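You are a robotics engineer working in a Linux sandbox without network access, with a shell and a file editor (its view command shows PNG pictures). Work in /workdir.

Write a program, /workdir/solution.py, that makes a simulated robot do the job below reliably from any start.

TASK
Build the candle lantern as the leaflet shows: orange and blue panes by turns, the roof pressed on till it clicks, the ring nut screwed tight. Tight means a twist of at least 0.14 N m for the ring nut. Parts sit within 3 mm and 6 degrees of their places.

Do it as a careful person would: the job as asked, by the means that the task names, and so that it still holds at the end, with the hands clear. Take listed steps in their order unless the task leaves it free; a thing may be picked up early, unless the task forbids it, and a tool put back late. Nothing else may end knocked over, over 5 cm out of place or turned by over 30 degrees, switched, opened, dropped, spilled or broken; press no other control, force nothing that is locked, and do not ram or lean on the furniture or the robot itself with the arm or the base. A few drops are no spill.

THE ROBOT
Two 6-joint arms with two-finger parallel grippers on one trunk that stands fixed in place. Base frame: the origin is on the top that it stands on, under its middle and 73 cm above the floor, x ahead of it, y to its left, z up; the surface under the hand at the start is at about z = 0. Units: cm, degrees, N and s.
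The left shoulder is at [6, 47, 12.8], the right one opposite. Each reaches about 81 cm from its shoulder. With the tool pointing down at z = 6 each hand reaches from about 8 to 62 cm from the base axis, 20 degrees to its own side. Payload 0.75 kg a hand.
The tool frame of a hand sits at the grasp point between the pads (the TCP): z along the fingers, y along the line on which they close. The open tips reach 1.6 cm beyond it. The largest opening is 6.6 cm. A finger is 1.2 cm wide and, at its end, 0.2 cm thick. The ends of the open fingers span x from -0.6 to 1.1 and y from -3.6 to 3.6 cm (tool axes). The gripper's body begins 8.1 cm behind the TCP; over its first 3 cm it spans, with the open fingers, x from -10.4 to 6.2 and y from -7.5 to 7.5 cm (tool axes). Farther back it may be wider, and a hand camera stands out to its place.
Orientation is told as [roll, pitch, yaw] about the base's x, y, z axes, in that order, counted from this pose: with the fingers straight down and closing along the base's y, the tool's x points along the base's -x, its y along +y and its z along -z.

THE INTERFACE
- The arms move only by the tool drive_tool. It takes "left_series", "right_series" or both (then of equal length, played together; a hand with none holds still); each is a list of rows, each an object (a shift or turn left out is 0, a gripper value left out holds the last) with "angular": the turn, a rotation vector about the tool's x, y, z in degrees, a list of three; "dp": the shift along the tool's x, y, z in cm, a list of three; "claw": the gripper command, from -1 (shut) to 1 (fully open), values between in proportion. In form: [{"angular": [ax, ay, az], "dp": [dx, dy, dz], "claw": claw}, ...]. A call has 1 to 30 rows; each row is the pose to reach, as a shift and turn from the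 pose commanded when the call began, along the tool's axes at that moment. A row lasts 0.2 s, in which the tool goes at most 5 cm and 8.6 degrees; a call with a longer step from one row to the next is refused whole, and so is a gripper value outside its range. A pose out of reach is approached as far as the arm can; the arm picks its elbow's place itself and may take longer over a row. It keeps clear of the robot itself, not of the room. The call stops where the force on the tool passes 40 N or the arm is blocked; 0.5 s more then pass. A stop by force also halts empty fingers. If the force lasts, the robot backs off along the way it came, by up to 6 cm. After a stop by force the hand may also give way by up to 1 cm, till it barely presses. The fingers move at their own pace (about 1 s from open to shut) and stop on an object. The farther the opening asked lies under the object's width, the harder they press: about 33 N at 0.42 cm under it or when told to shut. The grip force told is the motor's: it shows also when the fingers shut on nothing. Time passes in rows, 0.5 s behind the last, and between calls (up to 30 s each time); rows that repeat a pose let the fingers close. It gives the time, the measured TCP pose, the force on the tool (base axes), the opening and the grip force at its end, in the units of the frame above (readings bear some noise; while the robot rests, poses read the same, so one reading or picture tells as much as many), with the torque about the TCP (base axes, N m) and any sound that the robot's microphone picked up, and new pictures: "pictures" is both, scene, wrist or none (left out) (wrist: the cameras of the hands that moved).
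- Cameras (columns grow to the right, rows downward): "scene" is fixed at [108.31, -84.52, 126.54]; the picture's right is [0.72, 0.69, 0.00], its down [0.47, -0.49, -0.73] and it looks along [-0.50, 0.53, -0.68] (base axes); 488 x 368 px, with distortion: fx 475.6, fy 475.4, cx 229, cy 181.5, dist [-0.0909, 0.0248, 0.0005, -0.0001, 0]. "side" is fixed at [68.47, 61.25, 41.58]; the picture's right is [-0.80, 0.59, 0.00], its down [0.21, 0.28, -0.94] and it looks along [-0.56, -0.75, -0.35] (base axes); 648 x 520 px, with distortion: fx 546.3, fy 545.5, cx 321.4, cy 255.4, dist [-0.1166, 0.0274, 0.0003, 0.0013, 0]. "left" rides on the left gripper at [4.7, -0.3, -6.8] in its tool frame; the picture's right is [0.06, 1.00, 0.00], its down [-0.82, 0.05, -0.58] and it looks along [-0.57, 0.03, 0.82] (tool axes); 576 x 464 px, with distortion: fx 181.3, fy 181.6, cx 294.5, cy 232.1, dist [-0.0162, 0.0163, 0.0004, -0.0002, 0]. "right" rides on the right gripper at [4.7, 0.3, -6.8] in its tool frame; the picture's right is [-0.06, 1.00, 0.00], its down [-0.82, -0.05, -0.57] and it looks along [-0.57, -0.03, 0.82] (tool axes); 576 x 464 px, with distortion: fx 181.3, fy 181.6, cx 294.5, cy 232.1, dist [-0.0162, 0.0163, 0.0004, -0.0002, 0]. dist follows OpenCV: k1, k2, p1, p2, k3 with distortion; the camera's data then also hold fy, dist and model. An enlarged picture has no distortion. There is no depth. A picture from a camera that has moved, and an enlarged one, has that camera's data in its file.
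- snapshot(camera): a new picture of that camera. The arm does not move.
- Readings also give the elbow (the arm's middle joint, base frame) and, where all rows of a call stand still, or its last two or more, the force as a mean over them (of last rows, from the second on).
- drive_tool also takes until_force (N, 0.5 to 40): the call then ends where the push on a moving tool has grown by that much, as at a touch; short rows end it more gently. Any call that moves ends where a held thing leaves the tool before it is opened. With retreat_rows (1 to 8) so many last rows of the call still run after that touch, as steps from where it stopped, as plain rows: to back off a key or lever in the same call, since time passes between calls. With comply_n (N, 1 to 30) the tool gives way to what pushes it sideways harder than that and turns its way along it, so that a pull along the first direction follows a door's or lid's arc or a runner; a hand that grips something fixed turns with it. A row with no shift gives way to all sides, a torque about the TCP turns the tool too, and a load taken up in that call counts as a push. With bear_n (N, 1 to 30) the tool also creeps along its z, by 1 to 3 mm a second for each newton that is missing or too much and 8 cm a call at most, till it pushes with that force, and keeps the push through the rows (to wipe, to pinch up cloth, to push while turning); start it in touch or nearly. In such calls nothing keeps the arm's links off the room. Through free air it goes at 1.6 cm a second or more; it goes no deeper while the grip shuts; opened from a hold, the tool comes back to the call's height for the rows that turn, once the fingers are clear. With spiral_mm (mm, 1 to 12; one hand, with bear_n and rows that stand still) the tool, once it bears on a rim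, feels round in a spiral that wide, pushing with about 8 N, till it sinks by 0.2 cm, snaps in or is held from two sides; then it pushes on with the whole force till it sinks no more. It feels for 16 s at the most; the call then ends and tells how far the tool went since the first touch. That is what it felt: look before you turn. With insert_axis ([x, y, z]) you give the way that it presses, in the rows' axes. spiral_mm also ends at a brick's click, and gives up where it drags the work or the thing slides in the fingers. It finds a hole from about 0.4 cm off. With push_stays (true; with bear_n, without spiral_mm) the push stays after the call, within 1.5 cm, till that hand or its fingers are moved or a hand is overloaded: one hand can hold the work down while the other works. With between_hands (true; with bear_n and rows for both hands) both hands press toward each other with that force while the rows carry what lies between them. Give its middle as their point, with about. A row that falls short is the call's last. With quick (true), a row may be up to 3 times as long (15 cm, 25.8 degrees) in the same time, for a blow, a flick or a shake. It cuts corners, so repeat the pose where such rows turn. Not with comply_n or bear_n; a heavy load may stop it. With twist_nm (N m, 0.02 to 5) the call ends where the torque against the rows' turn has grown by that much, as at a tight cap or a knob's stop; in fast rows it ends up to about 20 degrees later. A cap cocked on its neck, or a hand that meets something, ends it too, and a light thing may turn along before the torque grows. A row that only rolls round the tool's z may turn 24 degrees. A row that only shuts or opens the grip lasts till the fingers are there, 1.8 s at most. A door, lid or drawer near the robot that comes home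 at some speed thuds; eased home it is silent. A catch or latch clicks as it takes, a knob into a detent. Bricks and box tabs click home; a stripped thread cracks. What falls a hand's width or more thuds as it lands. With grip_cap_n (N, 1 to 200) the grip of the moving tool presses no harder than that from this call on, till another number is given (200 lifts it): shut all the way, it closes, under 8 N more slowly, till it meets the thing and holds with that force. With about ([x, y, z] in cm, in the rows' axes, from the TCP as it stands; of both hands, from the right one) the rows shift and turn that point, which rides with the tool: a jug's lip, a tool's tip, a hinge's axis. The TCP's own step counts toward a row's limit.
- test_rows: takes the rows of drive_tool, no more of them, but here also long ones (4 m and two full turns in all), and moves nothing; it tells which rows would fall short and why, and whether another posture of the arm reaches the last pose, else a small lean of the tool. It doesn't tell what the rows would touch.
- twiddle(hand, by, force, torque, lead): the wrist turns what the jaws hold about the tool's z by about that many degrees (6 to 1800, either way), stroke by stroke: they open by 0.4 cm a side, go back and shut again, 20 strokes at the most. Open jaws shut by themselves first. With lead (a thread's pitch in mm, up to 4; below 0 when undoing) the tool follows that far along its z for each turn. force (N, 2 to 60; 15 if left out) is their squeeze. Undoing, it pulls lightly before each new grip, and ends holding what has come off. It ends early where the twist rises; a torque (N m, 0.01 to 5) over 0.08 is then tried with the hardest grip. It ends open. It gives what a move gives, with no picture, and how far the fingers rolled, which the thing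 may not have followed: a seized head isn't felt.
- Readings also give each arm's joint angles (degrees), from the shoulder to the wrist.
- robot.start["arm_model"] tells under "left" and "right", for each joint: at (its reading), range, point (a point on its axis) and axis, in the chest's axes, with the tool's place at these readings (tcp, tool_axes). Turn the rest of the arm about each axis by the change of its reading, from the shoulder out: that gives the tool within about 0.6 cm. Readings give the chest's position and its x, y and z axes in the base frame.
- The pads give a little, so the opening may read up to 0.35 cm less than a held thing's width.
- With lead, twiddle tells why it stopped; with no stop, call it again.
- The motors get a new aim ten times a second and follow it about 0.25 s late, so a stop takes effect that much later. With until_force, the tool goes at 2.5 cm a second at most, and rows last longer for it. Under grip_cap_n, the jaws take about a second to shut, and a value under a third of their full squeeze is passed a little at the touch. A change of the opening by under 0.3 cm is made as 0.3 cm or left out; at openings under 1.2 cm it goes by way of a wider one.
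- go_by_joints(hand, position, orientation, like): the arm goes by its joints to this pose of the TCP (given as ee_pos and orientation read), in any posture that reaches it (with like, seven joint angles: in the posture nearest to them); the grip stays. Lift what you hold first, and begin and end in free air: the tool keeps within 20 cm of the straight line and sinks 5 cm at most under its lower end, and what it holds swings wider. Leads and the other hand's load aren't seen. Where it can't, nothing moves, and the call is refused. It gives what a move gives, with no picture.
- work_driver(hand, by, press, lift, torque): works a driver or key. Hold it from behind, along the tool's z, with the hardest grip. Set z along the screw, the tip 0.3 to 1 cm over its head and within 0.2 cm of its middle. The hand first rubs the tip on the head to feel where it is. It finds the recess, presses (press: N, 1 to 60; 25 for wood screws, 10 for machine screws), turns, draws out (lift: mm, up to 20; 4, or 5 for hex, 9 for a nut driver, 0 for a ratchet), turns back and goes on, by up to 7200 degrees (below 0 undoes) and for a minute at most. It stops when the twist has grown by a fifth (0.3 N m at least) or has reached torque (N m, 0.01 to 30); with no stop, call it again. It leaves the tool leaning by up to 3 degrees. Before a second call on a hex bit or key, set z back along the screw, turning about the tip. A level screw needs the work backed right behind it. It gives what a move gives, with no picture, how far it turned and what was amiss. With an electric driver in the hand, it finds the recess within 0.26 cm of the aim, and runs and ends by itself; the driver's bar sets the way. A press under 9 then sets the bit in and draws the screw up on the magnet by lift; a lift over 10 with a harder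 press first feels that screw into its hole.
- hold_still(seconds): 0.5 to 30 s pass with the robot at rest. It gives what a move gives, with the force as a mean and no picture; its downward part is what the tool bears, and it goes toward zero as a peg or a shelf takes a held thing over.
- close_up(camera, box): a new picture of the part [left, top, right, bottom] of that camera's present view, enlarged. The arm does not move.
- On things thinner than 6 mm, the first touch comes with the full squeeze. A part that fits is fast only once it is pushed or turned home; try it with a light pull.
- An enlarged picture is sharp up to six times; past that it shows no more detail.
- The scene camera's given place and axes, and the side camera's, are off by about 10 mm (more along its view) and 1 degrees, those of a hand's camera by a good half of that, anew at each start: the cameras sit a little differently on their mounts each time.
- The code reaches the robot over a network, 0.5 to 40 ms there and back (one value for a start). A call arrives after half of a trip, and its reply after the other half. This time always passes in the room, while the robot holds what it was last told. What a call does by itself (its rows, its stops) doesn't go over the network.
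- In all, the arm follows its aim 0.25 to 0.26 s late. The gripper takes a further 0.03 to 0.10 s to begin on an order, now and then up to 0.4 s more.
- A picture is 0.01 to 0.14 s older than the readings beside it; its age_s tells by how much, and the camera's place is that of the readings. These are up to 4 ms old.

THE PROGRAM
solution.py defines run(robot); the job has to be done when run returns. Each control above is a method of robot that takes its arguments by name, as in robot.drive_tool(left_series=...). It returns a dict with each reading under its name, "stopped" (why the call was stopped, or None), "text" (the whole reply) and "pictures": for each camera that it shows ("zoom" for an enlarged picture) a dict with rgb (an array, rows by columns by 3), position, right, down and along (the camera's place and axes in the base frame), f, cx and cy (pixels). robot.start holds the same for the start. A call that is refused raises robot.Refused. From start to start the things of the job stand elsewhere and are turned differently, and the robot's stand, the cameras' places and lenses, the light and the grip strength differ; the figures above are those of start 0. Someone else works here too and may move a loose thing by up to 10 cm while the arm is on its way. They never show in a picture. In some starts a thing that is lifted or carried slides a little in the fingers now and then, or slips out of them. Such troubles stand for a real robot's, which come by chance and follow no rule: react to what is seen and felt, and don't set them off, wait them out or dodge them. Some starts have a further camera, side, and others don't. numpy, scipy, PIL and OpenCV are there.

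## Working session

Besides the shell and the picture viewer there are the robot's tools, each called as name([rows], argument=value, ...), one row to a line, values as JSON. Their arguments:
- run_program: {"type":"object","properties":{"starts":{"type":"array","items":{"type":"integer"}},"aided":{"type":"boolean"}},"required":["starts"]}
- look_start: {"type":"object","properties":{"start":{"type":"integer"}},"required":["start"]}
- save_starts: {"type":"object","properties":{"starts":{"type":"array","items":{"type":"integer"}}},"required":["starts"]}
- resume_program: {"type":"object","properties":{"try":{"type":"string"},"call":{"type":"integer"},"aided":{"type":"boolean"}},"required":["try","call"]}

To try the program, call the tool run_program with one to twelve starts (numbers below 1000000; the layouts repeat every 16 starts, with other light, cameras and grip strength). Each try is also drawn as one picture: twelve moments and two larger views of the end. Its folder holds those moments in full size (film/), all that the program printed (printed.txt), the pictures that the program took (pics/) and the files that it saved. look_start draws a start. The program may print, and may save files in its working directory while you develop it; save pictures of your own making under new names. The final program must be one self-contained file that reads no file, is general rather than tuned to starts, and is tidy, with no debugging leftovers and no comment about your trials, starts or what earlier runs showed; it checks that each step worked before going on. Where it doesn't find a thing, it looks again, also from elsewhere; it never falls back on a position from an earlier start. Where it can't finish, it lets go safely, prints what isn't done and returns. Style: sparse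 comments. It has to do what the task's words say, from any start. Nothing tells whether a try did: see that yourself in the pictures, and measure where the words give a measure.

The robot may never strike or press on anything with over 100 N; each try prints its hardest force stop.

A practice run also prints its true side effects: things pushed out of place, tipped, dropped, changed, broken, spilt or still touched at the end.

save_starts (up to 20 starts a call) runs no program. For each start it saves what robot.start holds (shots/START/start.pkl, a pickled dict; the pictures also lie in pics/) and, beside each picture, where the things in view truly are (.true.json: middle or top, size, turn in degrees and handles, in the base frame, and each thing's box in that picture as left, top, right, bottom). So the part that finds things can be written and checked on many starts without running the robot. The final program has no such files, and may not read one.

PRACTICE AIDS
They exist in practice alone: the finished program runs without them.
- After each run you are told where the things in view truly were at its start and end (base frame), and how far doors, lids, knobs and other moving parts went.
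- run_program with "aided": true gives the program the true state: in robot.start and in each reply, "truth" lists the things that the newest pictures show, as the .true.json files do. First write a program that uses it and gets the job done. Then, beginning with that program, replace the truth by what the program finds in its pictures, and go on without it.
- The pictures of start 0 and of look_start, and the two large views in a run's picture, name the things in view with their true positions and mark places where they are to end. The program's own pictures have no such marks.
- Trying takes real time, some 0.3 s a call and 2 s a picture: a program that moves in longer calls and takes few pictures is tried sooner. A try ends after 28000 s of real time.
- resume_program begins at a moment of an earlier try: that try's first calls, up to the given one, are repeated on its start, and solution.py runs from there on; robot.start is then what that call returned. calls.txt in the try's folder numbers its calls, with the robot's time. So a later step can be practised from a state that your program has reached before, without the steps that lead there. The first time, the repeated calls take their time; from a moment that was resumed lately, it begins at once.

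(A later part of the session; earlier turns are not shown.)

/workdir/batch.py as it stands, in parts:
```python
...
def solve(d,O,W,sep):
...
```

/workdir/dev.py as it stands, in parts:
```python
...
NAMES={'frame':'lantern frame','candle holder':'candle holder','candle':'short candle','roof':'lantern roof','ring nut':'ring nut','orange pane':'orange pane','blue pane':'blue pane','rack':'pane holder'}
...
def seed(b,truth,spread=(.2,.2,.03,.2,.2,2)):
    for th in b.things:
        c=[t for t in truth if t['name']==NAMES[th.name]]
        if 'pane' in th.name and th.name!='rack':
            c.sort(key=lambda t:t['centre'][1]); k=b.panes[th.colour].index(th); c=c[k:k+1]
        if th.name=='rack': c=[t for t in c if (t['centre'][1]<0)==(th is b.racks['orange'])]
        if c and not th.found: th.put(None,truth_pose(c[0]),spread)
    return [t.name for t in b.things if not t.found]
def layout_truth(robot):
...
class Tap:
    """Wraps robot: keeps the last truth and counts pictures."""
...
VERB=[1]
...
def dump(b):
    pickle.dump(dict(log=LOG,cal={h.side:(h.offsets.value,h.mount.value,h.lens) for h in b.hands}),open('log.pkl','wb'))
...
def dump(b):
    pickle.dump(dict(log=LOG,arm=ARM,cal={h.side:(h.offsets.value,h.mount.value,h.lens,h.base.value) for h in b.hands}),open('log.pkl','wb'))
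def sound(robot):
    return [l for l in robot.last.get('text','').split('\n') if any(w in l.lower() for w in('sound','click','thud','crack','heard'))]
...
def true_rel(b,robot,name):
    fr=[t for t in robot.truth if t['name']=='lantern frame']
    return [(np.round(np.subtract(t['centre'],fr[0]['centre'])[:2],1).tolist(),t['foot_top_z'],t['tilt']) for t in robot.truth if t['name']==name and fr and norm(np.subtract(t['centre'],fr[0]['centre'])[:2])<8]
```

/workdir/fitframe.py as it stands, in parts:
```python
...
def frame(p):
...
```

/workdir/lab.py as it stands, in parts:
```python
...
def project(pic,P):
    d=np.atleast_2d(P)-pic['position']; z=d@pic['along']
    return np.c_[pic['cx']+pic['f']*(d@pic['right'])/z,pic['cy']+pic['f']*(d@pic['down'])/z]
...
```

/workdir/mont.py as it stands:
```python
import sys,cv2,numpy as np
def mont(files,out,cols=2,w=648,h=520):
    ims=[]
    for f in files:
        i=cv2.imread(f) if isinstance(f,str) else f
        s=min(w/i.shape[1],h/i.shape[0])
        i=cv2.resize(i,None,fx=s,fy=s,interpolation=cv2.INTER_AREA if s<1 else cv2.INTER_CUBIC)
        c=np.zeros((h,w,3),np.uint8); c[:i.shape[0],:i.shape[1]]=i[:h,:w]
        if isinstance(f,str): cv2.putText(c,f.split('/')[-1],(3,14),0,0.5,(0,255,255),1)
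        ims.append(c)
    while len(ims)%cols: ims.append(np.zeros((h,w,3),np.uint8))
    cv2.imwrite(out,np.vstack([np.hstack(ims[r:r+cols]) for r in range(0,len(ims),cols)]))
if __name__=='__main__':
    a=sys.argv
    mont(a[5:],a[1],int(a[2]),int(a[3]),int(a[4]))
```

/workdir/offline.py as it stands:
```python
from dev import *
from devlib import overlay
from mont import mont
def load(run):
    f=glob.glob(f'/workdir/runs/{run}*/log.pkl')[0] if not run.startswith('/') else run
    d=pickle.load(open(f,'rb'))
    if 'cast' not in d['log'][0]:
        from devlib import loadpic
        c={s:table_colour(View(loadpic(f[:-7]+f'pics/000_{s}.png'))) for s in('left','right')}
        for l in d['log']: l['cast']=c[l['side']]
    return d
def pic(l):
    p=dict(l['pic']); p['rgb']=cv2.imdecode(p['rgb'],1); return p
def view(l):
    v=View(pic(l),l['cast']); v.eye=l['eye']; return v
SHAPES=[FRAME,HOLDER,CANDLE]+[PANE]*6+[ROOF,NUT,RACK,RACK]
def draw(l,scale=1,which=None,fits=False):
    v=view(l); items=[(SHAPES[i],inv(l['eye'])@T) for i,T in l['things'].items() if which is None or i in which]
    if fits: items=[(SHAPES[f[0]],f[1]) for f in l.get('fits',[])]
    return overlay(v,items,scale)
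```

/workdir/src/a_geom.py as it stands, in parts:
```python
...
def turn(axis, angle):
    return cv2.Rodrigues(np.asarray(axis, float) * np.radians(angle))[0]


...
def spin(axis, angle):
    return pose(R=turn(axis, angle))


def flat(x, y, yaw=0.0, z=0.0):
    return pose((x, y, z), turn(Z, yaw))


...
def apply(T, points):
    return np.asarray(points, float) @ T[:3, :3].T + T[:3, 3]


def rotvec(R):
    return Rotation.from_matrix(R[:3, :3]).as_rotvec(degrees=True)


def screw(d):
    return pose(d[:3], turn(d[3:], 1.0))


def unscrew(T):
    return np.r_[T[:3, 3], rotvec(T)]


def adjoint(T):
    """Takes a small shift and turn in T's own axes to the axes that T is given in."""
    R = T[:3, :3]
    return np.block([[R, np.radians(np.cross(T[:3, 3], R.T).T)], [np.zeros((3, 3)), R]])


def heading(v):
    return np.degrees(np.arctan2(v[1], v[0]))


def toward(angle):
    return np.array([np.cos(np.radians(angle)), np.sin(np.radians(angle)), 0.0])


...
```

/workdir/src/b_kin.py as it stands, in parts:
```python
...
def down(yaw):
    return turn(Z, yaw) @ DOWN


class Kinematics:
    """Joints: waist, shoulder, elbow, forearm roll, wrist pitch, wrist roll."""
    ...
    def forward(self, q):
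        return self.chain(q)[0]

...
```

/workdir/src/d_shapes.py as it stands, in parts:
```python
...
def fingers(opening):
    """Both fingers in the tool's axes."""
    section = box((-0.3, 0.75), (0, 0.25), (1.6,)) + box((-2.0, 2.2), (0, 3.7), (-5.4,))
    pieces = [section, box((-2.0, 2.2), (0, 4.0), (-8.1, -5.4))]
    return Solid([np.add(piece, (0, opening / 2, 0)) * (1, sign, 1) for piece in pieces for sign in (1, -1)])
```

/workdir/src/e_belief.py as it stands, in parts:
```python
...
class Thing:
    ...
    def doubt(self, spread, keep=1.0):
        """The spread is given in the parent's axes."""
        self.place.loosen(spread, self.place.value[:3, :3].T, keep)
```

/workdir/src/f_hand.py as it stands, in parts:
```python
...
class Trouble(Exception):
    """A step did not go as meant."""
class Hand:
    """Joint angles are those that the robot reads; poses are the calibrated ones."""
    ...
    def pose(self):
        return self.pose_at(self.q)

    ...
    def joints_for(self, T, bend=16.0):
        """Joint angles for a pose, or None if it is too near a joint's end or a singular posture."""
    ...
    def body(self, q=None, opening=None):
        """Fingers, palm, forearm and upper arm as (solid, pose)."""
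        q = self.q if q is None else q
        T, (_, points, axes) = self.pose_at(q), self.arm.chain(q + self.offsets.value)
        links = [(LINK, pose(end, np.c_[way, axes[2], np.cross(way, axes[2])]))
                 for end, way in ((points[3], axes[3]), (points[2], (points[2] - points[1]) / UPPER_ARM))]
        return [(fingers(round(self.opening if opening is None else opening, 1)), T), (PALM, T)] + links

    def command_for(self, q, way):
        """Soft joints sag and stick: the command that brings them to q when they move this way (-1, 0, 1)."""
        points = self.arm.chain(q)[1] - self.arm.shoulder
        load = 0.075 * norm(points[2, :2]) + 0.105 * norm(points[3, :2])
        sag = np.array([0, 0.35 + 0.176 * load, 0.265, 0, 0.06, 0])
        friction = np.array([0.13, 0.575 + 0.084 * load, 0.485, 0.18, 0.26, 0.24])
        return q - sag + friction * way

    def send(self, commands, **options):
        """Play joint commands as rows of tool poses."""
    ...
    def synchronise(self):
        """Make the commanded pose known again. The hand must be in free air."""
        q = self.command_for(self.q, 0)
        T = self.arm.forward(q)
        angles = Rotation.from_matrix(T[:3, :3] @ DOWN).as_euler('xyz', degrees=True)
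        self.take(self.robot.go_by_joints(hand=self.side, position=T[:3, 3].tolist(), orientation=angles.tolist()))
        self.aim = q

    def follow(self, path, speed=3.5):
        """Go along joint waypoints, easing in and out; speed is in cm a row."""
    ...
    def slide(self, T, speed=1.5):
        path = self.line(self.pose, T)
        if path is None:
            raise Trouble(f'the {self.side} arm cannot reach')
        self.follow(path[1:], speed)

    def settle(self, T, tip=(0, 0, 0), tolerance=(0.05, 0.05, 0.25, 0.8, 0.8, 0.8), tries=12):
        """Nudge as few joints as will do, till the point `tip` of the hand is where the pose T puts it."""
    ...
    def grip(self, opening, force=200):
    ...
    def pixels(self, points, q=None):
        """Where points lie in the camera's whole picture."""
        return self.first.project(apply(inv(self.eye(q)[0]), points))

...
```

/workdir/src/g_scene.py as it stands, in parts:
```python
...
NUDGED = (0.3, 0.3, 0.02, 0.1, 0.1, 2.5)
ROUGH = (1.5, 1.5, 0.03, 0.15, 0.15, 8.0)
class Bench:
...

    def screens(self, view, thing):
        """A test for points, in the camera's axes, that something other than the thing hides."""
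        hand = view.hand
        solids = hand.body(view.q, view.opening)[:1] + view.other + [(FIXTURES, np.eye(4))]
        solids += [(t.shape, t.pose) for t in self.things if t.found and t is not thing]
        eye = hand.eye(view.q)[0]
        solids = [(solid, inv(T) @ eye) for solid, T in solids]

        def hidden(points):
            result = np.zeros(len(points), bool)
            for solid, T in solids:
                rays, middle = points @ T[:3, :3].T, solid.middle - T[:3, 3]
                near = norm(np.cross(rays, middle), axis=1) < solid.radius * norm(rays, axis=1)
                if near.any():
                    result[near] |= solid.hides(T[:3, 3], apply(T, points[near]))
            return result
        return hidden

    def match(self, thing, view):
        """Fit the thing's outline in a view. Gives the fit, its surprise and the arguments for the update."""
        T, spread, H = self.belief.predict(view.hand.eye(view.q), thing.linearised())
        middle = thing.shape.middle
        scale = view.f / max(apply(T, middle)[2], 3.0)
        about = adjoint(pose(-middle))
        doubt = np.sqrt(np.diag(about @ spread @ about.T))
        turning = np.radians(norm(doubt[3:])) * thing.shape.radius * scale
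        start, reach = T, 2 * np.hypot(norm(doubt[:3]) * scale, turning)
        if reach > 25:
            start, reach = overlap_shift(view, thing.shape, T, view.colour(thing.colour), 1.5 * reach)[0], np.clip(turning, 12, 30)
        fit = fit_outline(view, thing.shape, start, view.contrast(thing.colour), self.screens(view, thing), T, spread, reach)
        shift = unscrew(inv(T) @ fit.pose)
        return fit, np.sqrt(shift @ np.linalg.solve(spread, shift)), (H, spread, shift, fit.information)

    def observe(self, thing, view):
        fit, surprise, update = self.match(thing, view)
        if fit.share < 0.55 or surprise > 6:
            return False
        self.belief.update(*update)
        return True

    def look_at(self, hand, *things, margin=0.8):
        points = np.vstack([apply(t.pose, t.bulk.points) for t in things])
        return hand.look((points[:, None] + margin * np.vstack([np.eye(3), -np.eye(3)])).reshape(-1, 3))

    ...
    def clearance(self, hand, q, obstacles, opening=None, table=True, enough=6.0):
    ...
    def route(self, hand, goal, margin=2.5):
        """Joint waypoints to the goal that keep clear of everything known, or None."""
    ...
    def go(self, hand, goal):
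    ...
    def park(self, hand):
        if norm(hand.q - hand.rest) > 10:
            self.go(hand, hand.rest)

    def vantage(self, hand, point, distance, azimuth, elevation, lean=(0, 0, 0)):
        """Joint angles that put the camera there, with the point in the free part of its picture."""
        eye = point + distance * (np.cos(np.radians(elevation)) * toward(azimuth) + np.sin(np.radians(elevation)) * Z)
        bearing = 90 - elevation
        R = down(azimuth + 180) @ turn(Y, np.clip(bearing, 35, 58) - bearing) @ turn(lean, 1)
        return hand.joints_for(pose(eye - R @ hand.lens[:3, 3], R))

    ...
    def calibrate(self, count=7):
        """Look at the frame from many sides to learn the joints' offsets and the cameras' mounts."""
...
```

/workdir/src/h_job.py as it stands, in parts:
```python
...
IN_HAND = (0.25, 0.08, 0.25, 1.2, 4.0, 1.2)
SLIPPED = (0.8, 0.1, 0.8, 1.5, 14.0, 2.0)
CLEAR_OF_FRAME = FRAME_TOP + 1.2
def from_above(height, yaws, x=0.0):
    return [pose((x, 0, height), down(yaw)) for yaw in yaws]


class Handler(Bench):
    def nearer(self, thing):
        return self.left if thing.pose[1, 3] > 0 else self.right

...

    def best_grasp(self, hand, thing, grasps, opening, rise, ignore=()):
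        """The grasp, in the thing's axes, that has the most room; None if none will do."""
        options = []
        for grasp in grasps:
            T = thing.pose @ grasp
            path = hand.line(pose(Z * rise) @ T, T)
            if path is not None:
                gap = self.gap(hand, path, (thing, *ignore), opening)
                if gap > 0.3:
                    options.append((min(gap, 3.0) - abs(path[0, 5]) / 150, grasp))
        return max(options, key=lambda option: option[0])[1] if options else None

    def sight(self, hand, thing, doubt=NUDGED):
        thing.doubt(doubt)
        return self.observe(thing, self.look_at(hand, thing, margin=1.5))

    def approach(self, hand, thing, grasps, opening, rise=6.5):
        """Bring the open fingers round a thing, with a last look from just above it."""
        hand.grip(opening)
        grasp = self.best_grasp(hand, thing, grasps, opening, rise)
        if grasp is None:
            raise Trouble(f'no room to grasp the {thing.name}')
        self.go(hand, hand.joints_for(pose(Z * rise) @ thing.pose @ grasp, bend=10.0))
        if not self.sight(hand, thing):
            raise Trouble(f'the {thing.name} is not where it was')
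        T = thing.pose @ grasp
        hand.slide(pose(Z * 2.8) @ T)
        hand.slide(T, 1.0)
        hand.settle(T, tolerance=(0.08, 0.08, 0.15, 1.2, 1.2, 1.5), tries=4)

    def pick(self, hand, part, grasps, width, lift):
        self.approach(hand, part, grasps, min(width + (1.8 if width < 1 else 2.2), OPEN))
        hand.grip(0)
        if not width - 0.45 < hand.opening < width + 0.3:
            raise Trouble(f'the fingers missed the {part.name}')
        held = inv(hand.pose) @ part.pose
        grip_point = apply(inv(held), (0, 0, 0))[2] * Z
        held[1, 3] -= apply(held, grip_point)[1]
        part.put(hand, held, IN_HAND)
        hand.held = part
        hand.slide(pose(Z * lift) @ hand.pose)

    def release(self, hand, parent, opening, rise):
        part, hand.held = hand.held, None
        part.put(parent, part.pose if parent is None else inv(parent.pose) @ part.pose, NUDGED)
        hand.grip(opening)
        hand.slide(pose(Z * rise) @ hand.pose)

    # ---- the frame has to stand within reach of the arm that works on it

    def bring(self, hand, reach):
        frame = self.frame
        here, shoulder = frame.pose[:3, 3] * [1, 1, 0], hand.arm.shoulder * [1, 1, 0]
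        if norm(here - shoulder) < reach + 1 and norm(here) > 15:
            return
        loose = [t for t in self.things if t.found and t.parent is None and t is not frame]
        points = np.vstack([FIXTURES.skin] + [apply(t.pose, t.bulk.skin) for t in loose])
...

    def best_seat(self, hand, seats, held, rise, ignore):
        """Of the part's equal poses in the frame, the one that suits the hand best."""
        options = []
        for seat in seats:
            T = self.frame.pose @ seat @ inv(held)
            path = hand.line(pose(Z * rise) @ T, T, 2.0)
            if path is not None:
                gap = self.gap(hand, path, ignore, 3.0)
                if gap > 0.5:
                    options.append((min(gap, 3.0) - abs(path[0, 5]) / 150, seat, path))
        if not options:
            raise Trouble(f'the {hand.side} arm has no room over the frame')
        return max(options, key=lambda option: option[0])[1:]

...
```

View /workdir/tmp/m.png

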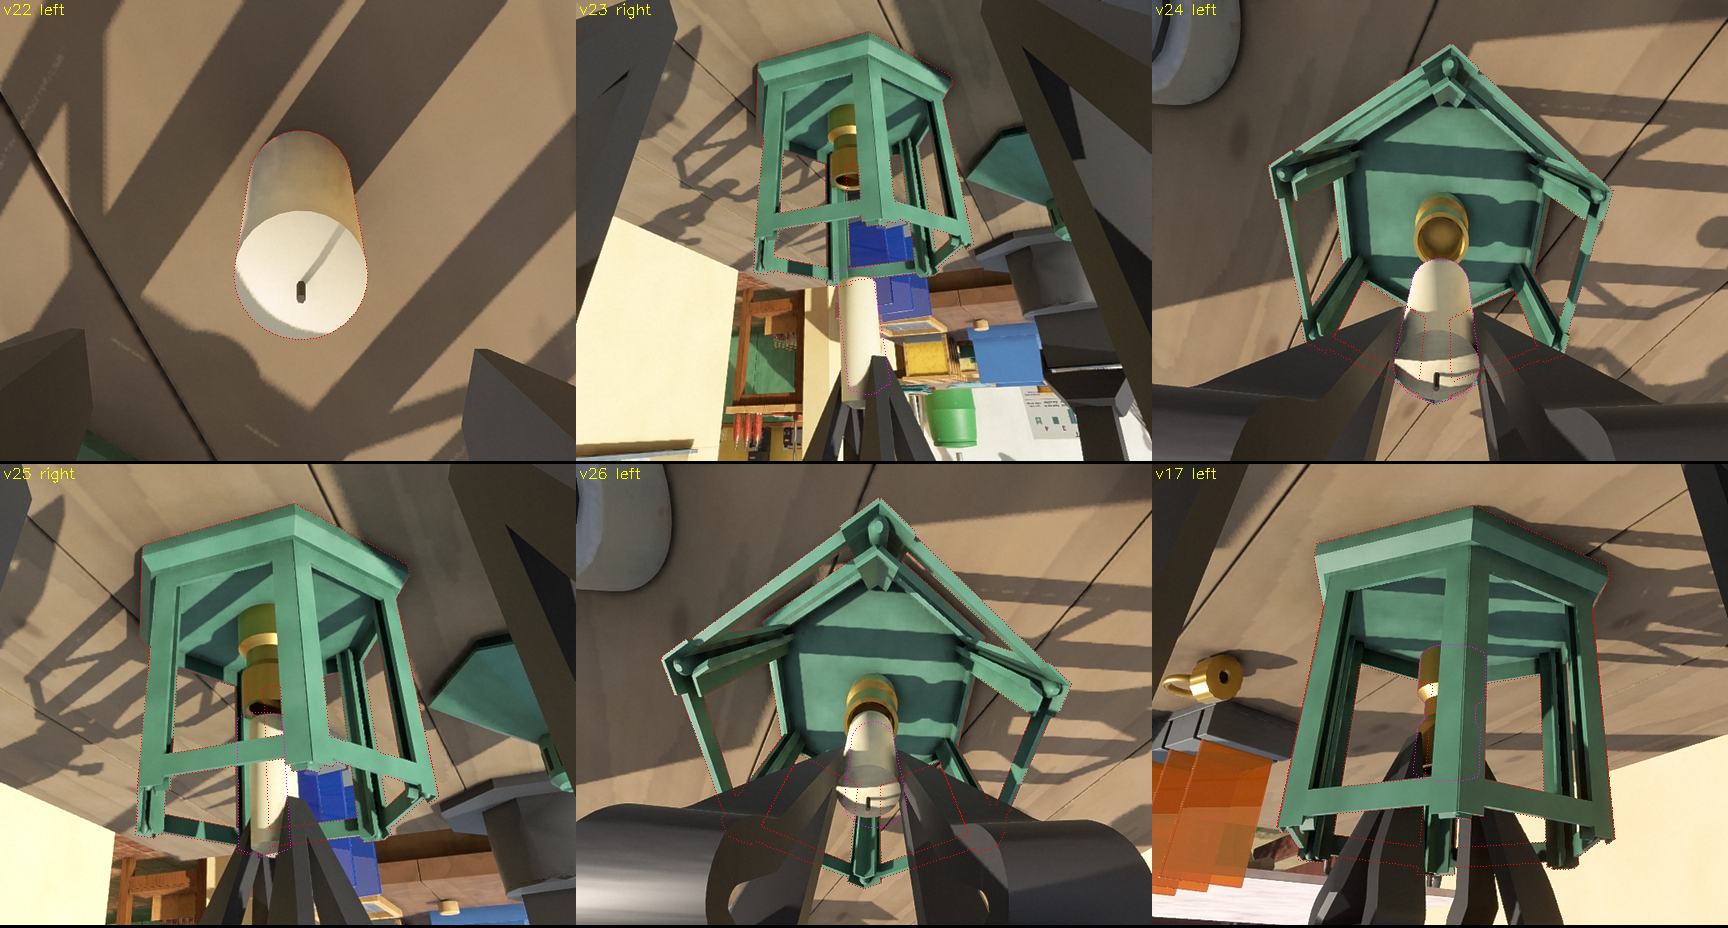

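```bash
cd /workdir && cp -r src tmp/src_ctx2 && python - <<'E'
s=open('src/c_vision.py').read()
a=s.index("def find_edges"); b=s.index("def overlap_shift")
new='''def edge_curves(view, solid, T, colour, hidden, reach):
    """Points on the silhouette, with how much of an edge the picture shows at each step along their normals."""
    own, at, normal, mask = solid.contour(view, T, 5.0)
    step = max(1.0, reach / 10)
    if len(own):
        beside = view.rays(at[:, None] + normal[:, None] * np.array([[-3.0], [3.0]]) * step) * apply(T, own)[:, 2, None, None]
        keep = ~hidden(beside.reshape(-1, 3)).reshape(-1, 2).any(1)
        own, at, normal = own[keep], at[keep], normal[keep]
    if len(own) < 8:
        return None
    shifts, half = int(np.ceil(reach / step)) + 1, 4 if reach < 4 else 7
    line = at[:, None] + normal[:, None] * step * np.arange(-shifts - half, shifts + half + 1)[:, None]
    template = sample(mask, line[:, shifts:shifts + 2 * half + 1])
    template[:, half - 1:half + 2] = [1, 0.5, 0]
    window = np.exp(-(np.arange(-half, half + 1) / (0.7 * half)) ** 2)
    template = (template - (template @ window / window.sum())[:, None]) * window
    template /= np.abs(template).sum(1, keepdims=True) / 2

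    def correlate(image, kernel):
        profiles = np.lib.stride_tricks.sliding_window_view(sample(image, line), 2 * half + 1, axis=1)
        return np.einsum('ns...k,nk->ns...', profiles, kernel)

    if colour == 'wax':
        change = norm(correlate(np.dstack([1.2 * view.light, 6 * view.red, 4 * view.blue]), template), axis=2)
        curves = np.tanh(change) * correlate(view.colour('pale'), np.maximum(template, 0)) ** 2
    else:
        curves = correlate(view.colour(colour), template)
    return own, at, normal, curves, step


def consensus(curves, slopes, offset, stiffness):
    """The small change of pose that puts the most points on edges."""
    random, (count, width) = np.random.default_rng(0), curves.shape
    votes = np.pad(np.tanh(curves / 0.45), ((0, 0), (1, 1))) * min(1.0, 40 / count)
    best, spread = np.zeros(6), np.linalg.inv(stiffness + slopes.T @ slopes / count / (width / 4) ** 2)
    for _ in range(4):
        steps = np.vstack([best, best + random.standard_normal((400, 6)) @ np.linalg.cholesky(spread).T])
        places = np.clip(np.round(steps @ slopes.T + (width + 1) / 2), 0, width + 1).astype(int)
        score = votes[np.arange(count), places].sum(1) - 0.5 * ((steps + offset) @ stiffness * (steps + offset)).sum(1)
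        elite = steps[np.argsort(-score)[:16]]
        best, spread = elite[0], 0.8 * np.cov(elite.T) + 0.1 * spread
    return best


def fit_outline(view, solid, start, colour, hidden, prior, spread, reach):
    """Refine a solid's pose in the camera's axes; `spread` is the prior's covariance in the solid's own axes."""
    stiffness = np.eye(7) / 0.6 ** 2
    stiffness[:6, :6] = np.linalg.inv(spread)
    T, swell = start, 0.0
    grain = np.clip(view.f / max(apply(T, solid.middle)[2], 3.0) / 28, 1.0, 2.0)
    ratio = max(reach / (3 * grain), 1.3)

    def slopes():
        seen = apply(T, own)
        slope = view.f / seen[:, 2:] * np.c_[normal, -(normal * seen[:, :2]).sum(1) / seen[:, 2]] @ T[:3, :3]
        return np.c_[slope, np.radians(np.cross(own, slope)), np.ones(len(own))]

    for stage, reach in enumerate(3 * grain * np.r_[np.geomspace(ratio, 1, 2 + int(2.5 * np.log(ratio))), 1]):
        edges = edge_curves(view, solid, T, colour, hidden, reach)
        if edges is None:
            return Fit(T, np.zeros((6, 6)), 0.0, 0)
        own, at, normal, curves, step = edges
        count, half = len(own), curves.shape[1] // 2
        expected, scale = np.zeros(count), reach / 3.75
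        if reach > 5 and stage < 2:
            J = slopes()[:, :6] / step
            guess = consensus(curves, J, unscrew(inv(prior) @ T), stiffness[:6, :6])
            T, expected, scale = T @ screw(guess), J @ guess, 0.6 * scale
        place, strength = peak(curves / (1 + (0.8 * (np.arange(-half, half + 1) - expected[:, None]) / half) ** 2))
        found = at + normal * ((place - half) * step)[:, None]
        trust = ramp(strength, 0.3, 0.15) * min(1.0, 80 / count)
        for _ in range(4):
            miss, J = ((found - view.project(apply(T, own))) * normal).sum(1) - swell, slopes()
            weight = trust / (scale ** 2 + miss ** 2)
            information = J.T @ (J * weight[:, None])
            offset = np.r_[unscrew(inv(prior) @ T), swell]
            change = np.linalg.solve(information + stiffness, J.T @ (weight * miss) - stiffness @ offset)
            T, swell = T @ screw(change[:6]), swell + change[6]
    share = np.mean((strength > 0.25) & (np.abs(miss) < 1.8 * grain))
    shared = information[6, :6]
    return Fit(T, information[:6, :6] - np.outer(shared, shared) / (information + stiffness)[6, 6], share, count)


'''
s=s[:a]+new+s[b:]
s=s.replace("np.zeros((0, 2)), mask, None","np.zeros((0, 2)), mask").replace(", mask, (a[keep], b[keep], share[keep])",", mask")
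a=s.index("    def colour(self"); b=s.index("def sample")
s=s[:a]+'''    def colour(self, name):
        """How surely each pixel has this colour, from 0 to 1. Wax in the shade is no more than 'pale'."""
        if name not in self.colours:
            red, blue, light = self.red, self.blue, self.light
            warm = red + 0.28 * np.minimum(blue, 0)
            self.colours[name] = {
                'green': lambda: ramp(-red, 0.27, 0.14) * ramp(-blue, -0.36, 0.1),
                'orange': lambda: ramp(warm, 0.13, 0.1),
                'blue': lambda: ramp(blue, 0.3, 0.2),
                'brass': lambda: ramp(-blue, 0.24, 0.16) * ramp(-warm, -0.15, 0.06),
                'wax': lambda: ramp(blue - red, 0.12, 0.06) * ramp(light, 4.7, 0.15) * self.colour('pale'),
                'pale': lambda: ramp(-np.abs(red + 0.04), -0.24, 0.06) * ramp(-np.abs(blue - 0.03), -0.33, 0.08) * ramp(light, 4.25, 0.2),
            }[name]()
        return self.colours[name]


'''+s[b:]
s=s.replace("        self.rgb = rgb\n","        self.rgb, self.colours = rgb, {}\n")
open('src/c_vision.py','w').write(s)
s=open('src/g_scene.py').read()
s=s.replace("view.contrast(thing.colour)","thing.colour")
open('src/g_scene.py','w').write(s)
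E
cat > tmp/c.py <<'E'
import sys; sys.path.insert(0,'/workdir')
from offline import *
ims=[]
def add(l):
    v=view(l); ims.append(v.rgb[...,::-1].copy())
    ims.append((np.dstack([v.colour('pale'),v.colour('pale')*.5+v.colour('wax')*.5,v.colour('wax')])*255).astype(np.uint8))
L=load('012')['log']
for i in (22,23,24,26): add(L[i])
for r in (0,2,5,6,9,12,13,15):
    L=load(f'011_start{r}')['log']
    c=[l for l in L if l.get('target')==2]
    if c: add(c[0])
mont(ims,'tmp/m.png',6,300,242)
E
python tmp/c.py
```

```text
(no output)
```

View /workdir/tmp/m.png

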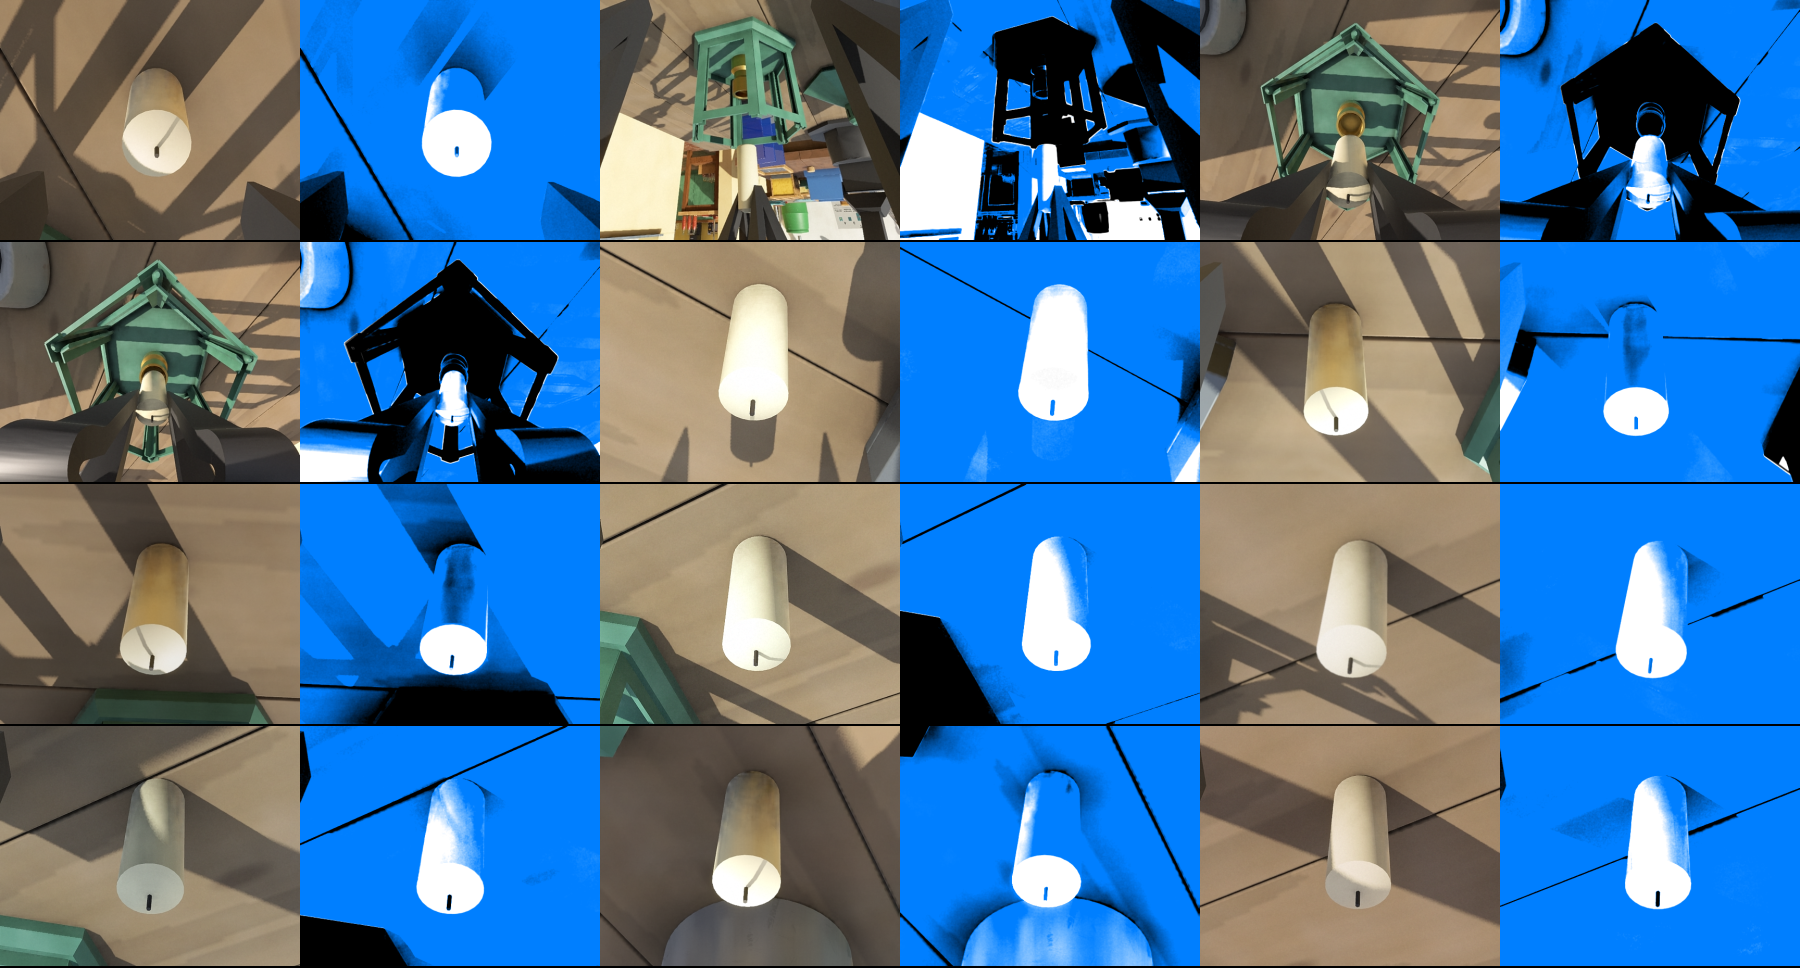

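```bash
cd /workdir && python - <<'E'
s=open('src/c_vision.py').read()
s=s.replace("ramp(-np.abs(blue - 0.03), -0.33, 0.08) * ramp(light, 4.25, 0.2)","ramp(-np.abs(blue + 0.03), -0.37, 0.08) * ramp(light, 4.15, 0.2)")
open('src/c_vision.py','w').write(s)
E
cat >> offline.py <<'E'
COLOURS=['green','brass','wax']+['orange']*3+['blue']*3+['green','brass',None,None]
def screens(l,i,d=None):
    sol=[(fingers(round(l['opening'],1)),l['tool']),(FIXTURES,np.eye(4))]+[(SHAPES[k],T) for k,T in l['things'].items() if k!=i]
    if d and 'other' in l and len(list(d['cal'].values())[0])>3:
        o='left' if l['side']=='right' else 'right'; off,_,_,base=d['cal'][o]
        T=base@Kinematics((6,47*(1 if o=='left' else -1),12.8)).forward(l['other'][0]+off)
        sol+=[(fingers(round(l['other'][1],1)),T),(PALM,T)]
    sol=[(s,inv(T)@l['eye']) for s,T in sol]
    return lambda p: np.any([s.hides(T[:3,3],apply(T,p)) for s,T in sol],axis=0)
def ofit(v,l,i,T,spread,hid):
    shape=SHAPES[i]; scale=v.f/max(apply(T,shape.middle)[2],3); about=adjoint(pose(-shape.middle)); doubt=np.sqrt(np.diag(about@spread@about.T))
    turning=np.radians(norm(doubt[3:]))*shape.radius*scale; start,reach=T,2*np.hypot(norm(doubt[:3])*scale,turning)
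    return fit_outline(v,shape,start,COLOURS[i],hid,T,spread,min(reach,45))
E
cat > tmp/b.py <<'E'
import sys; sys.path.insert(0,'/workdir')
from offline import *
rng=np.random.default_rng(1)
def test(name,l,i,T0,sd,d=None,N=8):
    v=view(l); hid=screens(l,i,d); S=np.diag(np.square(sd)); R=[];sh=[]; t=time.process_time()
    for k in range(N):
        f=ofit(v,l,i,T0@screw(rng.standard_normal(6)*sd),S,hid); R.append(v.project(apply(f.pose,[[0,0,0],SHAPES[i].middle*2]))/v.f*apply(f.pose,SHAPES[i].middle)[2]); sh.append(f.share)
    R=np.array(R); e=norm(R-np.median(R,0),axis=2).max(1)
    print(name,i,'err',np.sort(e)[[N//2,-2,-1]],'share',np.sort(sh)[[0,N//2]],'worst share %.2f'%sh[e.argmax()],'%.3fs'%((time.process_time()-t)/N))
d=load('012'); L=d['log']
for n,i in [(15,1),(16,1),(17,1),(18,1),(23,2),(24,2),(25,2),(35,4),(36,4),(39,5),(40,5),(45,6),(46,6)]:
    l=L[n]; test(f'v{n}',l,i,inv(l['eye'])@l['things'][i],np.array([.2,.2,.2,3,3,1.5]),d)
for r in (0,2,5,6,9,12,13,15):
    for l in load(f'011_start{r}')['log']:
        if l.get('target') in (2,10): i=l['target']; test(f'r{r}',l,i,inv(l['eye'])@l['things'][i],np.array([.3,.3,.05,.2,.2,2.5]) if i==2 else np.array([.3,.05,.3,.2,3,.2]))
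E
python tmp/b.py
```

```text
v15 1 err [0.087 0.123 0.171] share [0.862 0.881] worst share 0.90 0.038s
v16 1 err [0.1   0.454 0.68 ] share [0.8   0.889] worst share 0.83 0.047s
v17 1 err [0.071 0.14  0.168] share [1. 1.] worst share 1.00 0.035s
v18 1 err [0.273 0.474 0.657] share [0.838 0.865] worst share 0.88 0.031s
v23 2 err [0.076 0.173 0.212] share [0.941 0.961] worst share 0.96 0.052s
v24 2 err [0.097 0.265 0.43 ] share [0.932 0.955] worst share 0.95 0.060s
v25 2 err [0.055 0.069 0.147] share [0.971 1.   ] worst share 0.97 0.052s
v35 4 err [0.08  0.119 0.158] share [0.849 0.867] worst share 0.87 0.051s
v36 4 err [0.228 3.031 3.458] share [0.576 0.691] worst share 0.78 0.052s
v39 5 err [0.083 0.129 0.213] share [0.846 0.865] worst share 0.85 0.050s
v40 5 err [1.409 2.63  3.008] share [0.667 0.778] worst share 0.78 0.054s
v45 6 err [0.128 0.156 0.181] share [0.845 0.849] worst share 0.84 0.051s
v46 6 err [0.289 0.6   1.051] share [0.931 1.   ] worst share 0.93 0.052s
r0 2 err [0.019 0.031 0.033] share [1. 1.] worst share 1.00 0.079s
r0 2 err [0.027 0.038 0.041] share [0.941 0.949] worst share 0.95 0.079s
r0 10 err [0.009 0.015 0.028] share [0.996 1.   ] worst share 1.00 0.155s
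r0 10 err [0.015 0.018 0.021] share [0.992 0.996] worst share 1.00 0.163s
r2 2 err [0.017 0.018 0.071] share [0.885 0.9  ] worst share 0.89 0.078s
r2 10 err [0.015 0.018 0.027] share [0.884 0.891] worst share 0.89 0.149s
r2 10 err [0.019 0.027 0.033] share [0.987 1.   ] worst share 1.00 0.148s
r5 2 err [0.011 0.031 0.05 ] share [0.908 0.924] worst share 0.93 0.074s
r5 2 err [0.027 0.038 0.038] share [0.941 0.949] worst share 0.96 0.077s
r5 10 err [0.008 0.011 0.012] share [0.991 0.996] worst share 1.00 0.148s
r5 10 err [0.005 0.012 0.014] share [0.984 0.988] worst share 0.99 0.154s
r6 2 err [0.019 0.033 0.067] share [0.94  0.955] worst share 0.96 0.077s
r6 2 err [0.014 0.03  0.041] share [0.897 0.912] worst share 0.91 0.073s
r6 10 err [0.014 0.018 0.033] share [0.969 0.974] worst share 0.97 0.146s
r9 2 err [0.024 0.04  0.043] share [0.948 0.956] worst share 0.95 0.074s
r9 2 err [0.032 0.04  0.088] share [0.936 0.964] worst share 0.96 0.074s
r9 10 err [0.01  0.015 0.016] share [0.992 0.992] worst share 0.99 0.153s
r9 10 err [0.013 0.017 0.018] share [0.921 0.925] worst share 0.92 0.151s
r12 2 err [0.023 0.059 0.063] share [0.949 0.978] worst share 0.98 0.074s
r12 2 err [0.02  0.038 0.056] share [0.949 0.963] worst share 0.96 0.074s
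r13 2 err [0.019 0.029 0.031] share [0.978 0.985] worst share 0.99 0.072s
r13 10 err [0.007 0.017 0.027] share [0.938 0.951] worst share 0.94 0.158s
r13 10 err [0.014 0.031 0.042] share [0.919 0.956] worst share 0.98 0.146s
r15 2 err [0.018 0.035 0.038] share [1. 1.] worst share 1.00 0.076s
r15 2 err [0.022 0.034 0.041] share [0.963 0.985] worst share 0.99 0.079s
r15 10 err [0.004 0.016 0.021] share [0.996 0.996] worst share 1.00 0.160s
r15 10 err [0.008 0.016 0.018] share [0.928 0.952] worst share 0.96 0.154s
```

```bash
cd /workdir && python - <<'E'
s=open('src/g_scene.py').read()
a=s.index("    def screens"); b=s.index("    def match")
s=s[:a]+'''    def screens(self, view, thing):
        """A test for points, in the camera's axes, that are hidden or have the thing's own colour behind them."""
        hand = view.hand
        solids = [(*part, 1) for part in hand.body(view.q, view.opening)[:1] + view.other + [(FIXTURES, np.eye(4))]]
        solids += [(t.shape, t.pose, 4 if t.colour == thing.colour else 1) for t in self.things if t.found and t is not thing]
        eye = hand.eye(view.q)[0]
        solids = [(solid, inv(T) @ eye, depth) for solid, T, depth in solids]

        def hidden(points):
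            result = np.zeros(len(points), bool)
            for solid, T, depth in solids:
                rays, middle = points @ T[:3, :3].T, solid.middle - T[:3, 3]
                near = norm(np.cross(rays, middle), axis=1) < solid.radius * norm(rays, axis=1)
                if near.any():
                    result[near] |= solid.hides(T[:3, 3], apply(T, depth * points[near]))
            return result
        return hidden

'''+s[b:]
a=s.index("    def observe"); b=s.index("    def look_at")
s=s[:a]+'''    def observe(self, thing, view, *doubts):
        """Correct the belief by a view, allowing for each of the doubts in turn till the outline fits."""
        for doubt in doubts or [np.zeros(6)]:
            before = self.belief.covariance.copy()
            thing.doubt(doubt)
            fit, surprise, update = self.match(thing, view)
            if fit.share > 0.68 and surprise < 5:
                self.belief.update(*update)
                return True
            self.belief.covariance = before
        return False

'''+s[b:]
open('src/g_scene.py','w').write(s)

s=open('src/h_job.py').read()
a=s.index("    def best_grasp"); b=s.index("    # ---- the frame has")
s=s[:a]+'''    def best_grasp(self, hand, thing, grasps, opening, rise, ignore=()):
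        """The grasp, in the thing's axes, that has the most room; None if none will do."""
        options = []
        for grasp in grasps:
            T = thing.pose @ grasp
            path = hand.line(T @ pose(-Z * rise), T)
            if path is not None:
                gap = self.gap(hand, path, (thing, *ignore), opening)
                if gap > 0.3:
                    options.append((min(gap, 3.0) - abs(path[0, 5]) / 150, grasp))
        return max(options, key=lambda option: option[0])[1] if options else None

    def sight(self, hand, thing, *doubts):
        return self.observe(thing, self.look_at(hand, thing, margin=1.5), *doubts)

    def approach(self, hand, thing, grasps, opening, rise=6.5):
        """Bring the open fingers round a thing, with a last look from just before it."""
        hand.grip(opening)
        grasp = self.best_grasp(hand, thing, grasps, opening, rise)
        if grasp is None:
            raise Trouble(f'no room to grasp the {thing.name}')
        self.go(hand, hand.joints_for(thing.pose @ grasp @ pose(-Z * rise), bend=10.0))
        if not self.sight(hand, thing, *((IN_HAND, SLIPPED) if thing is hand.other.held else (NUDGED, ROUGH))):
            raise Trouble(f'the {thing.name} is not where it was')
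        T = thing.pose @ grasp
        hand.slide(T @ pose(-Z * 2.8))
        hand.slide(T, 1.0)
        hand.settle(T, tolerance=(0.08, 0.08, 0.15, 1.2, 1.2, 1.5), tries=4)

    def seize(self, hand, part, grasps, width):
        self.approach(hand, part, grasps, min(width + (1.8 if width < 1 else 2.2), OPEN))
        hand.grip(0)
        if not max(width - 0.45, 0.08) < hand.opening < width + 0.3:
            raise Trouble(f'the fingers missed the {part.name}')
        held = inv(hand.pose) @ part.pose
        held[1, 3] -= apply(held, apply(inv(held), Z)[2] * Z)[1]
        part.put(hand, held, IN_HAND)
        hand.held = part

    def pick(self, hand, part, grasps, width, lift):
        self.seize(hand, part, grasps, width)
        hand.slide(pose(Z * lift) @ hand.pose)

    def release(self, hand, parent, opening, rise):
        part, hand.held = hand.held, None
        part.put(parent, part.pose if parent is None else inv(parent.pose) @ part.pose, NUDGED)
        hand.grip(opening)
        hand.slide(pose(Z * rise) @ hand.pose)

    def hand_over(self, giver, grasps, width):
        """Pass a part that was picked up lying to the other hand, which takes it by its top."""
        taker, part, options = giver.other, giver.held, []
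        for _ in range(1500):
            x, y, z, azimuth, tilt, roll = self.random.uniform((16, -8, 20, -45, 30, 0), (36, 8, 34, 45, 70, 360))
            T = pose((x, y, z), turn(toward(azimuth), -giver.sign * tilt) @ down(roll))
            q = giver.joints_for(T)
            for grasp in grasps if q is not None else ():
                path = [taker.joints_for(T @ part.place.value @ grasp @ pose(-Z * back)) for back in (6.5, 0)]
                if all(p is not None for p in path):
                    joints = np.array([q, *path])
                    options.append((np.abs(joints[:, 3]).max() + np.abs(joints[:, 5]).sum() / 10
                                    - joints[:, 4].min() - min(joints[:, 2].min(), 70) / 2, q, path, grasp))
        for _, q, path, grasp in sorted(options, key=lambda option: option[0])[:60]:
            if (self.clearance(giver, q, self.obstacles(giver, (taker,))) > 3
                    and self.gap(taker, path[::-1], (part,), OPEN) > 3
                    and self.clearance(taker, path[1], giver.body(q)[1:], width + 2) > 1):
                break
        else:
            raise Trouble('no room to change hands')
        self.park(taker)
        self.go(giver, q)
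        self.sight(giver, part, IN_HAND, SLIPPED)
        self.seize(taker, part, [grasp], width)
        giver.held = None
        giver.grip(min(giver.opening + 1.5, OPEN))
        giver.slide(giver.pose @ pose(-Z * 7))

'''+s[b:]
a=s.index("    def best_seat")
s=s[:a]+'''    def best_seat(self, hand, seats, rise, lowest):
        """Of the held part's equal poses in the frame, the one that suits the hand best, with the way down to it."""
        options, ignore = [], [self.frame] + [t for t in self.things if t.parent is self.frame]
        for seat in seats:
            T = self.frame.pose @ seat @ inv(hand.held.place.value)
            path = hand.line(pose(Z * rise) @ T, pose(Z * lowest) @ T, 2.0)
            if path is not None:
                gap = self.gap(hand, path, ignore)
                if gap > 0.5:
                    options.append((min(gap, 3.0) - abs(path[0, 5]) / 150, seat, path))
        if not options:
            raise Trouble(f'the {hand.side} arm has no room over the frame')
        return max(options, key=lambda option: option[0])[1:]

    def post_watcher(self, hand, shape, T, path, spent=()):
        """Put the idle hand where its camera sees the shape at T, out of the working hand's way and not where it has failed."""
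        watcher, points, middle = hand.other, apply(T, shape.skin), apply(T, shape.middle)
        screens = hand.body(path[-1])[:2] + hand.body(path[0])[:2] + [(FIXTURES, np.eye(4))]
        screens += [(t.shape, t.pose) for t in self.things if t.found and t is not hand.held]
        obstacles = self.obstacles(watcher, (hand,)) + hand.body(path[0]) + hand.body(path[-1])
        wanted = np.vstack([points, apply(self.frame.pose, FRAME_BULK.points)])

        def worth(q):
            eye = watcher.eye(q)[0][:3, 3]
            way = (eye - middle) / norm(eye - middle)
            hidden = np.any([solid.hides(apply(inv(S), eye), apply(inv(S), points))
                             for solid, S in screens + watcher.body(q, OPEN)[:1]], axis=0)
            across = min(abs(way @ T[:3, 1]), 0.7) if shape is PANE else 0.4 * norm(np.cross(way, own))
            return (across - hidden.mean() + 0.5 * watcher.first.inside(watcher.pixels(wanted, q)).mean()
                    - 0.004 * norm(eye - middle) - 0.02 * np.sqrt(norm(q - watcher.q)) / 2
                    - sum(np.exp(-norm(q - old) / 25) for old in spent))

        own = middle - hand.eye(path[0])[0][:3, 3]
        own /= norm(own)
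        options = [self.vantage(watcher, middle, distance, watcher.sign * azimuth, elevation)
                   for distance, azimuth, elevation in product((22, 29), range(-10, 150, 9), (16, 28, 42))]
        options = [q for q in options + [watcher.q] if q is not None and watcher.first.inside(watcher.pixels(points, q), 10).all()]
        for q in sorted(options, key=worth, reverse=True):
            path = self.clearance(watcher, q, obstacles) > 3 and self.route(watcher, q)
            if path:
                if watcher.opening < OPEN - 0.3:
                    watcher.grip(OPEN)
                if q is not watcher.q:
                    watcher.follow(path)
                return
        raise Trouble('no place from which to watch')

    def measure(self, hand, *doubts):
        """See the held part and the frame from both hands; tells whether the watching hand saw both."""
        part = hand.held
        view = self.look_at(hand.other, part, self.frame)
        if not (self.observe(self.frame, view, NUDGED, ROUGH) and self.observe(part, view, *doubts)):
            return False
        view = self.look_at(hand, part, self.frame)
        self.observe(self.frame, view)
        self.observe(part, view)
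        return True

    def aim(self, hand, seat, height, settle=True):
        """Hold the part that far over its seat."""
        held = hand.held.place.value
        T = pose(Z * height) @ self.frame.pose @ seat @ inv(held)
        if norm(T[:3, 3] - hand.pose[:3, 3]) > 0.4 or norm(rotvec(T @ inv(hand.pose))) > 2:
            hand.slide(T, 1.2)
        if settle:
            hand.settle(T, held[:3, 3])

    def hover(self, hand, seats, entry, lowest, spent=()):
        """Hold the part, measured, just over the place where it starts to go in. Gives the seat chosen."""
        rise = max(CLEAR_OF_FRAME - seats[0][2, 3], entry + 1.2)
        seat, path = self.best_seat(hand, seats, rise, lowest)
        self.go(hand, path[0])
        spent = list(spent)
        for _ in range(3):
            self.post_watcher(hand, hand.held.shape, pose(Z * (entry + 0.6)) @ self.frame.pose @ seat, path, spent)
            if self.measure(hand, IN_HAND, SLIPPED):
                break
            spent.append(hand.other.q)
        else:
            raise Trouble(f'the {hand.held.name} is not to be seen in the fingers')
        if rise > entry + 2:
            self.aim(hand, seat, rise, False)
            self.aim(hand, seat, entry + 0.9, False)
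            self.measure(hand, np.multiply(IN_HAND, 0.3), SLIPPED)
        self.aim(hand, seat, entry + 0.45)
        return seat
'''
open('src/h_job.py','w').write(s)
E
cat >> dev.py <<'E'
import copyreg
def save_state(b,name):
    hs=[(h,h.robot) for h in b.hands]
    for h,_ in hs: h.robot=None
    shapes={id(v):k for k,v in globals().items() if isinstance(v,Solid)}
    class P(pickle.Pickler):
        def persistent_id(s,o): return shapes.get(id(o))
    P(open(name,'wb')).dump(b)
    for h,r in hs: h.robot=r
    print('STATE',name,'call',hs[0][1].calls)
def load_state(robot,name):
    class U(pickle.Unpickler):
        def persistent_load(s,k): return globals()[k]
    b=U(open(name,'rb')).load(); Hand.bench=b
    for h in b.hands: h.robot=robot
    return b
E
cat > solution.py <<'E'
import sys; sys.path.insert(0,'/workdir')
from dev import *
def fit(b,robot,hand,part,grasps,width,seats,entry,lift,leave):
    b.bring(hand,50 if part.shape is not PANE else 45)
    b.pick(hand,part,grasps,width,lift); print(part.name,'opening',hand.opening,'call',robot.calls)
    seat=b.hover(hand,seats,entry,leave); print('hover',unscrew(inv(b.frame.pose@seat)@part.pose),'held',unscrew(part.place.value@grasps[0]),'call',robot.calls)
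    print('dip',hand.dip(1.0),hand.force)
    T=pose(Z*leave)@b.frame.pose@seat@inv(part.place.value)
    hand.slide(T,.8); print('down',unscrew(inv(b.frame.pose@seat)@part.pose),hand.force,sound(robot))
    if part.shape is not PANE:
        for d in(.5,1.,1.5):
            hand.send([hand.command_for(hand.joints_for(pose(-Z*d)@T),np.array([0,1,0,0,0,0]))]*3); print('  press',d,unscrew(inv(b.frame.pose@seat)@part.pose)[:3],hand.force,sound(robot))
    b.release(hand,b.frame,width+.7,9 if part.shape is not PANE else 3)
    part.put(b.frame,seat,(.05,.05,.6,.3,.3,.3)); v=b.look_at(hand.other,b.frame); b.observe(b.frame,v,NUDGED); b.observe(part,v); print('TRUE',true_rel(b,robot,NAMES[part.name]))
    part.put(b.frame,seat,(.05,.05,.05,.3,.3,.3))
def run(robot):
    robot=Tap(robot); b=Handler(robot)
    try:
        VERB[0]=0
        seed(b,layout_truth(robot)); b.frame.doubt(ROUGH); b.floor=0
        for h in b.hands: h.synchronise()
        b.calibrate(); VERB[0]=1
        fit(b,robot,b.nearer(b.holder),b.holder,from_above(5.3,range(0,360,30)),2.88,[flat(0,0,y,FLOOR) for y in range(30,390,60)],1.5,4,0)
        fit(b,robot,b.nearer(b.candle),b.candle,from_above(5.3,range(0,360,30)),2.2,[flat(0,0,y,FLOOR+CUP_FLOOR) for y in range(30,390,60)],1.8,4,0)
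        k0=int(round((heading(b.right.arm.shoulder-b.frame.pose[:3,3])-heading(b.frame.pose[:3,0]))/60))
        for n,c in enumerate(('orange','blue')):
            for i,p in enumerate(b.panes[c]):
                seats=[spin(Z,60*(k0+n+2*i))@flat(SLOT_APOTHEM,0,y,FLOOR) for y in(90,-90)]
                fit(b,robot,b.nearer(p),p,from_above(9.8,(0,180)),.3,seats,10.1,11,2.0)
        save_state(b,'panes.pkl')
        hand,part=b.left,b.roof
        b.pick(hand,part,from_above(6.6,range(0,360,30)),3.76,5); print('roof',hand.opening,hand.force)
        seat=b.hover(hand,[flat(0,0,y,10.8) for y in range(0,360,60)],.7,0); print('hover',unscrew(inv(b.frame.pose@seat)@part.pose),'call',robot.calls)
        save_state(b,'roof.pkl')
        print('dip',hand.dip(1.0),hand.force)
        T=b.frame.pose@seat@inv(part.place.value)
        for d in np.arange(0,3.3,.4):
            hand.send([hand.command_for(hand.joints_for(pose(-Z*d)@T),np.array([0,1,0,0,0,0]))]*3); print('  press',d,unscrew(inv(b.frame.pose@seat)@part.pose),hand.force,sound(robot))
            if sound(robot): print(robot.last['text']); break
        b.release(hand,b.frame,5,4); b.look_at(hand.other,b.frame,part); print('TRUE',true_rel(b,robot,NAMES[part.name]))
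        save_state(b,'roofed.pkl')
    except Exception: traceback.print_exc(file=sys.stdout)
    dump(b)
E
```

```text
(no output)
```

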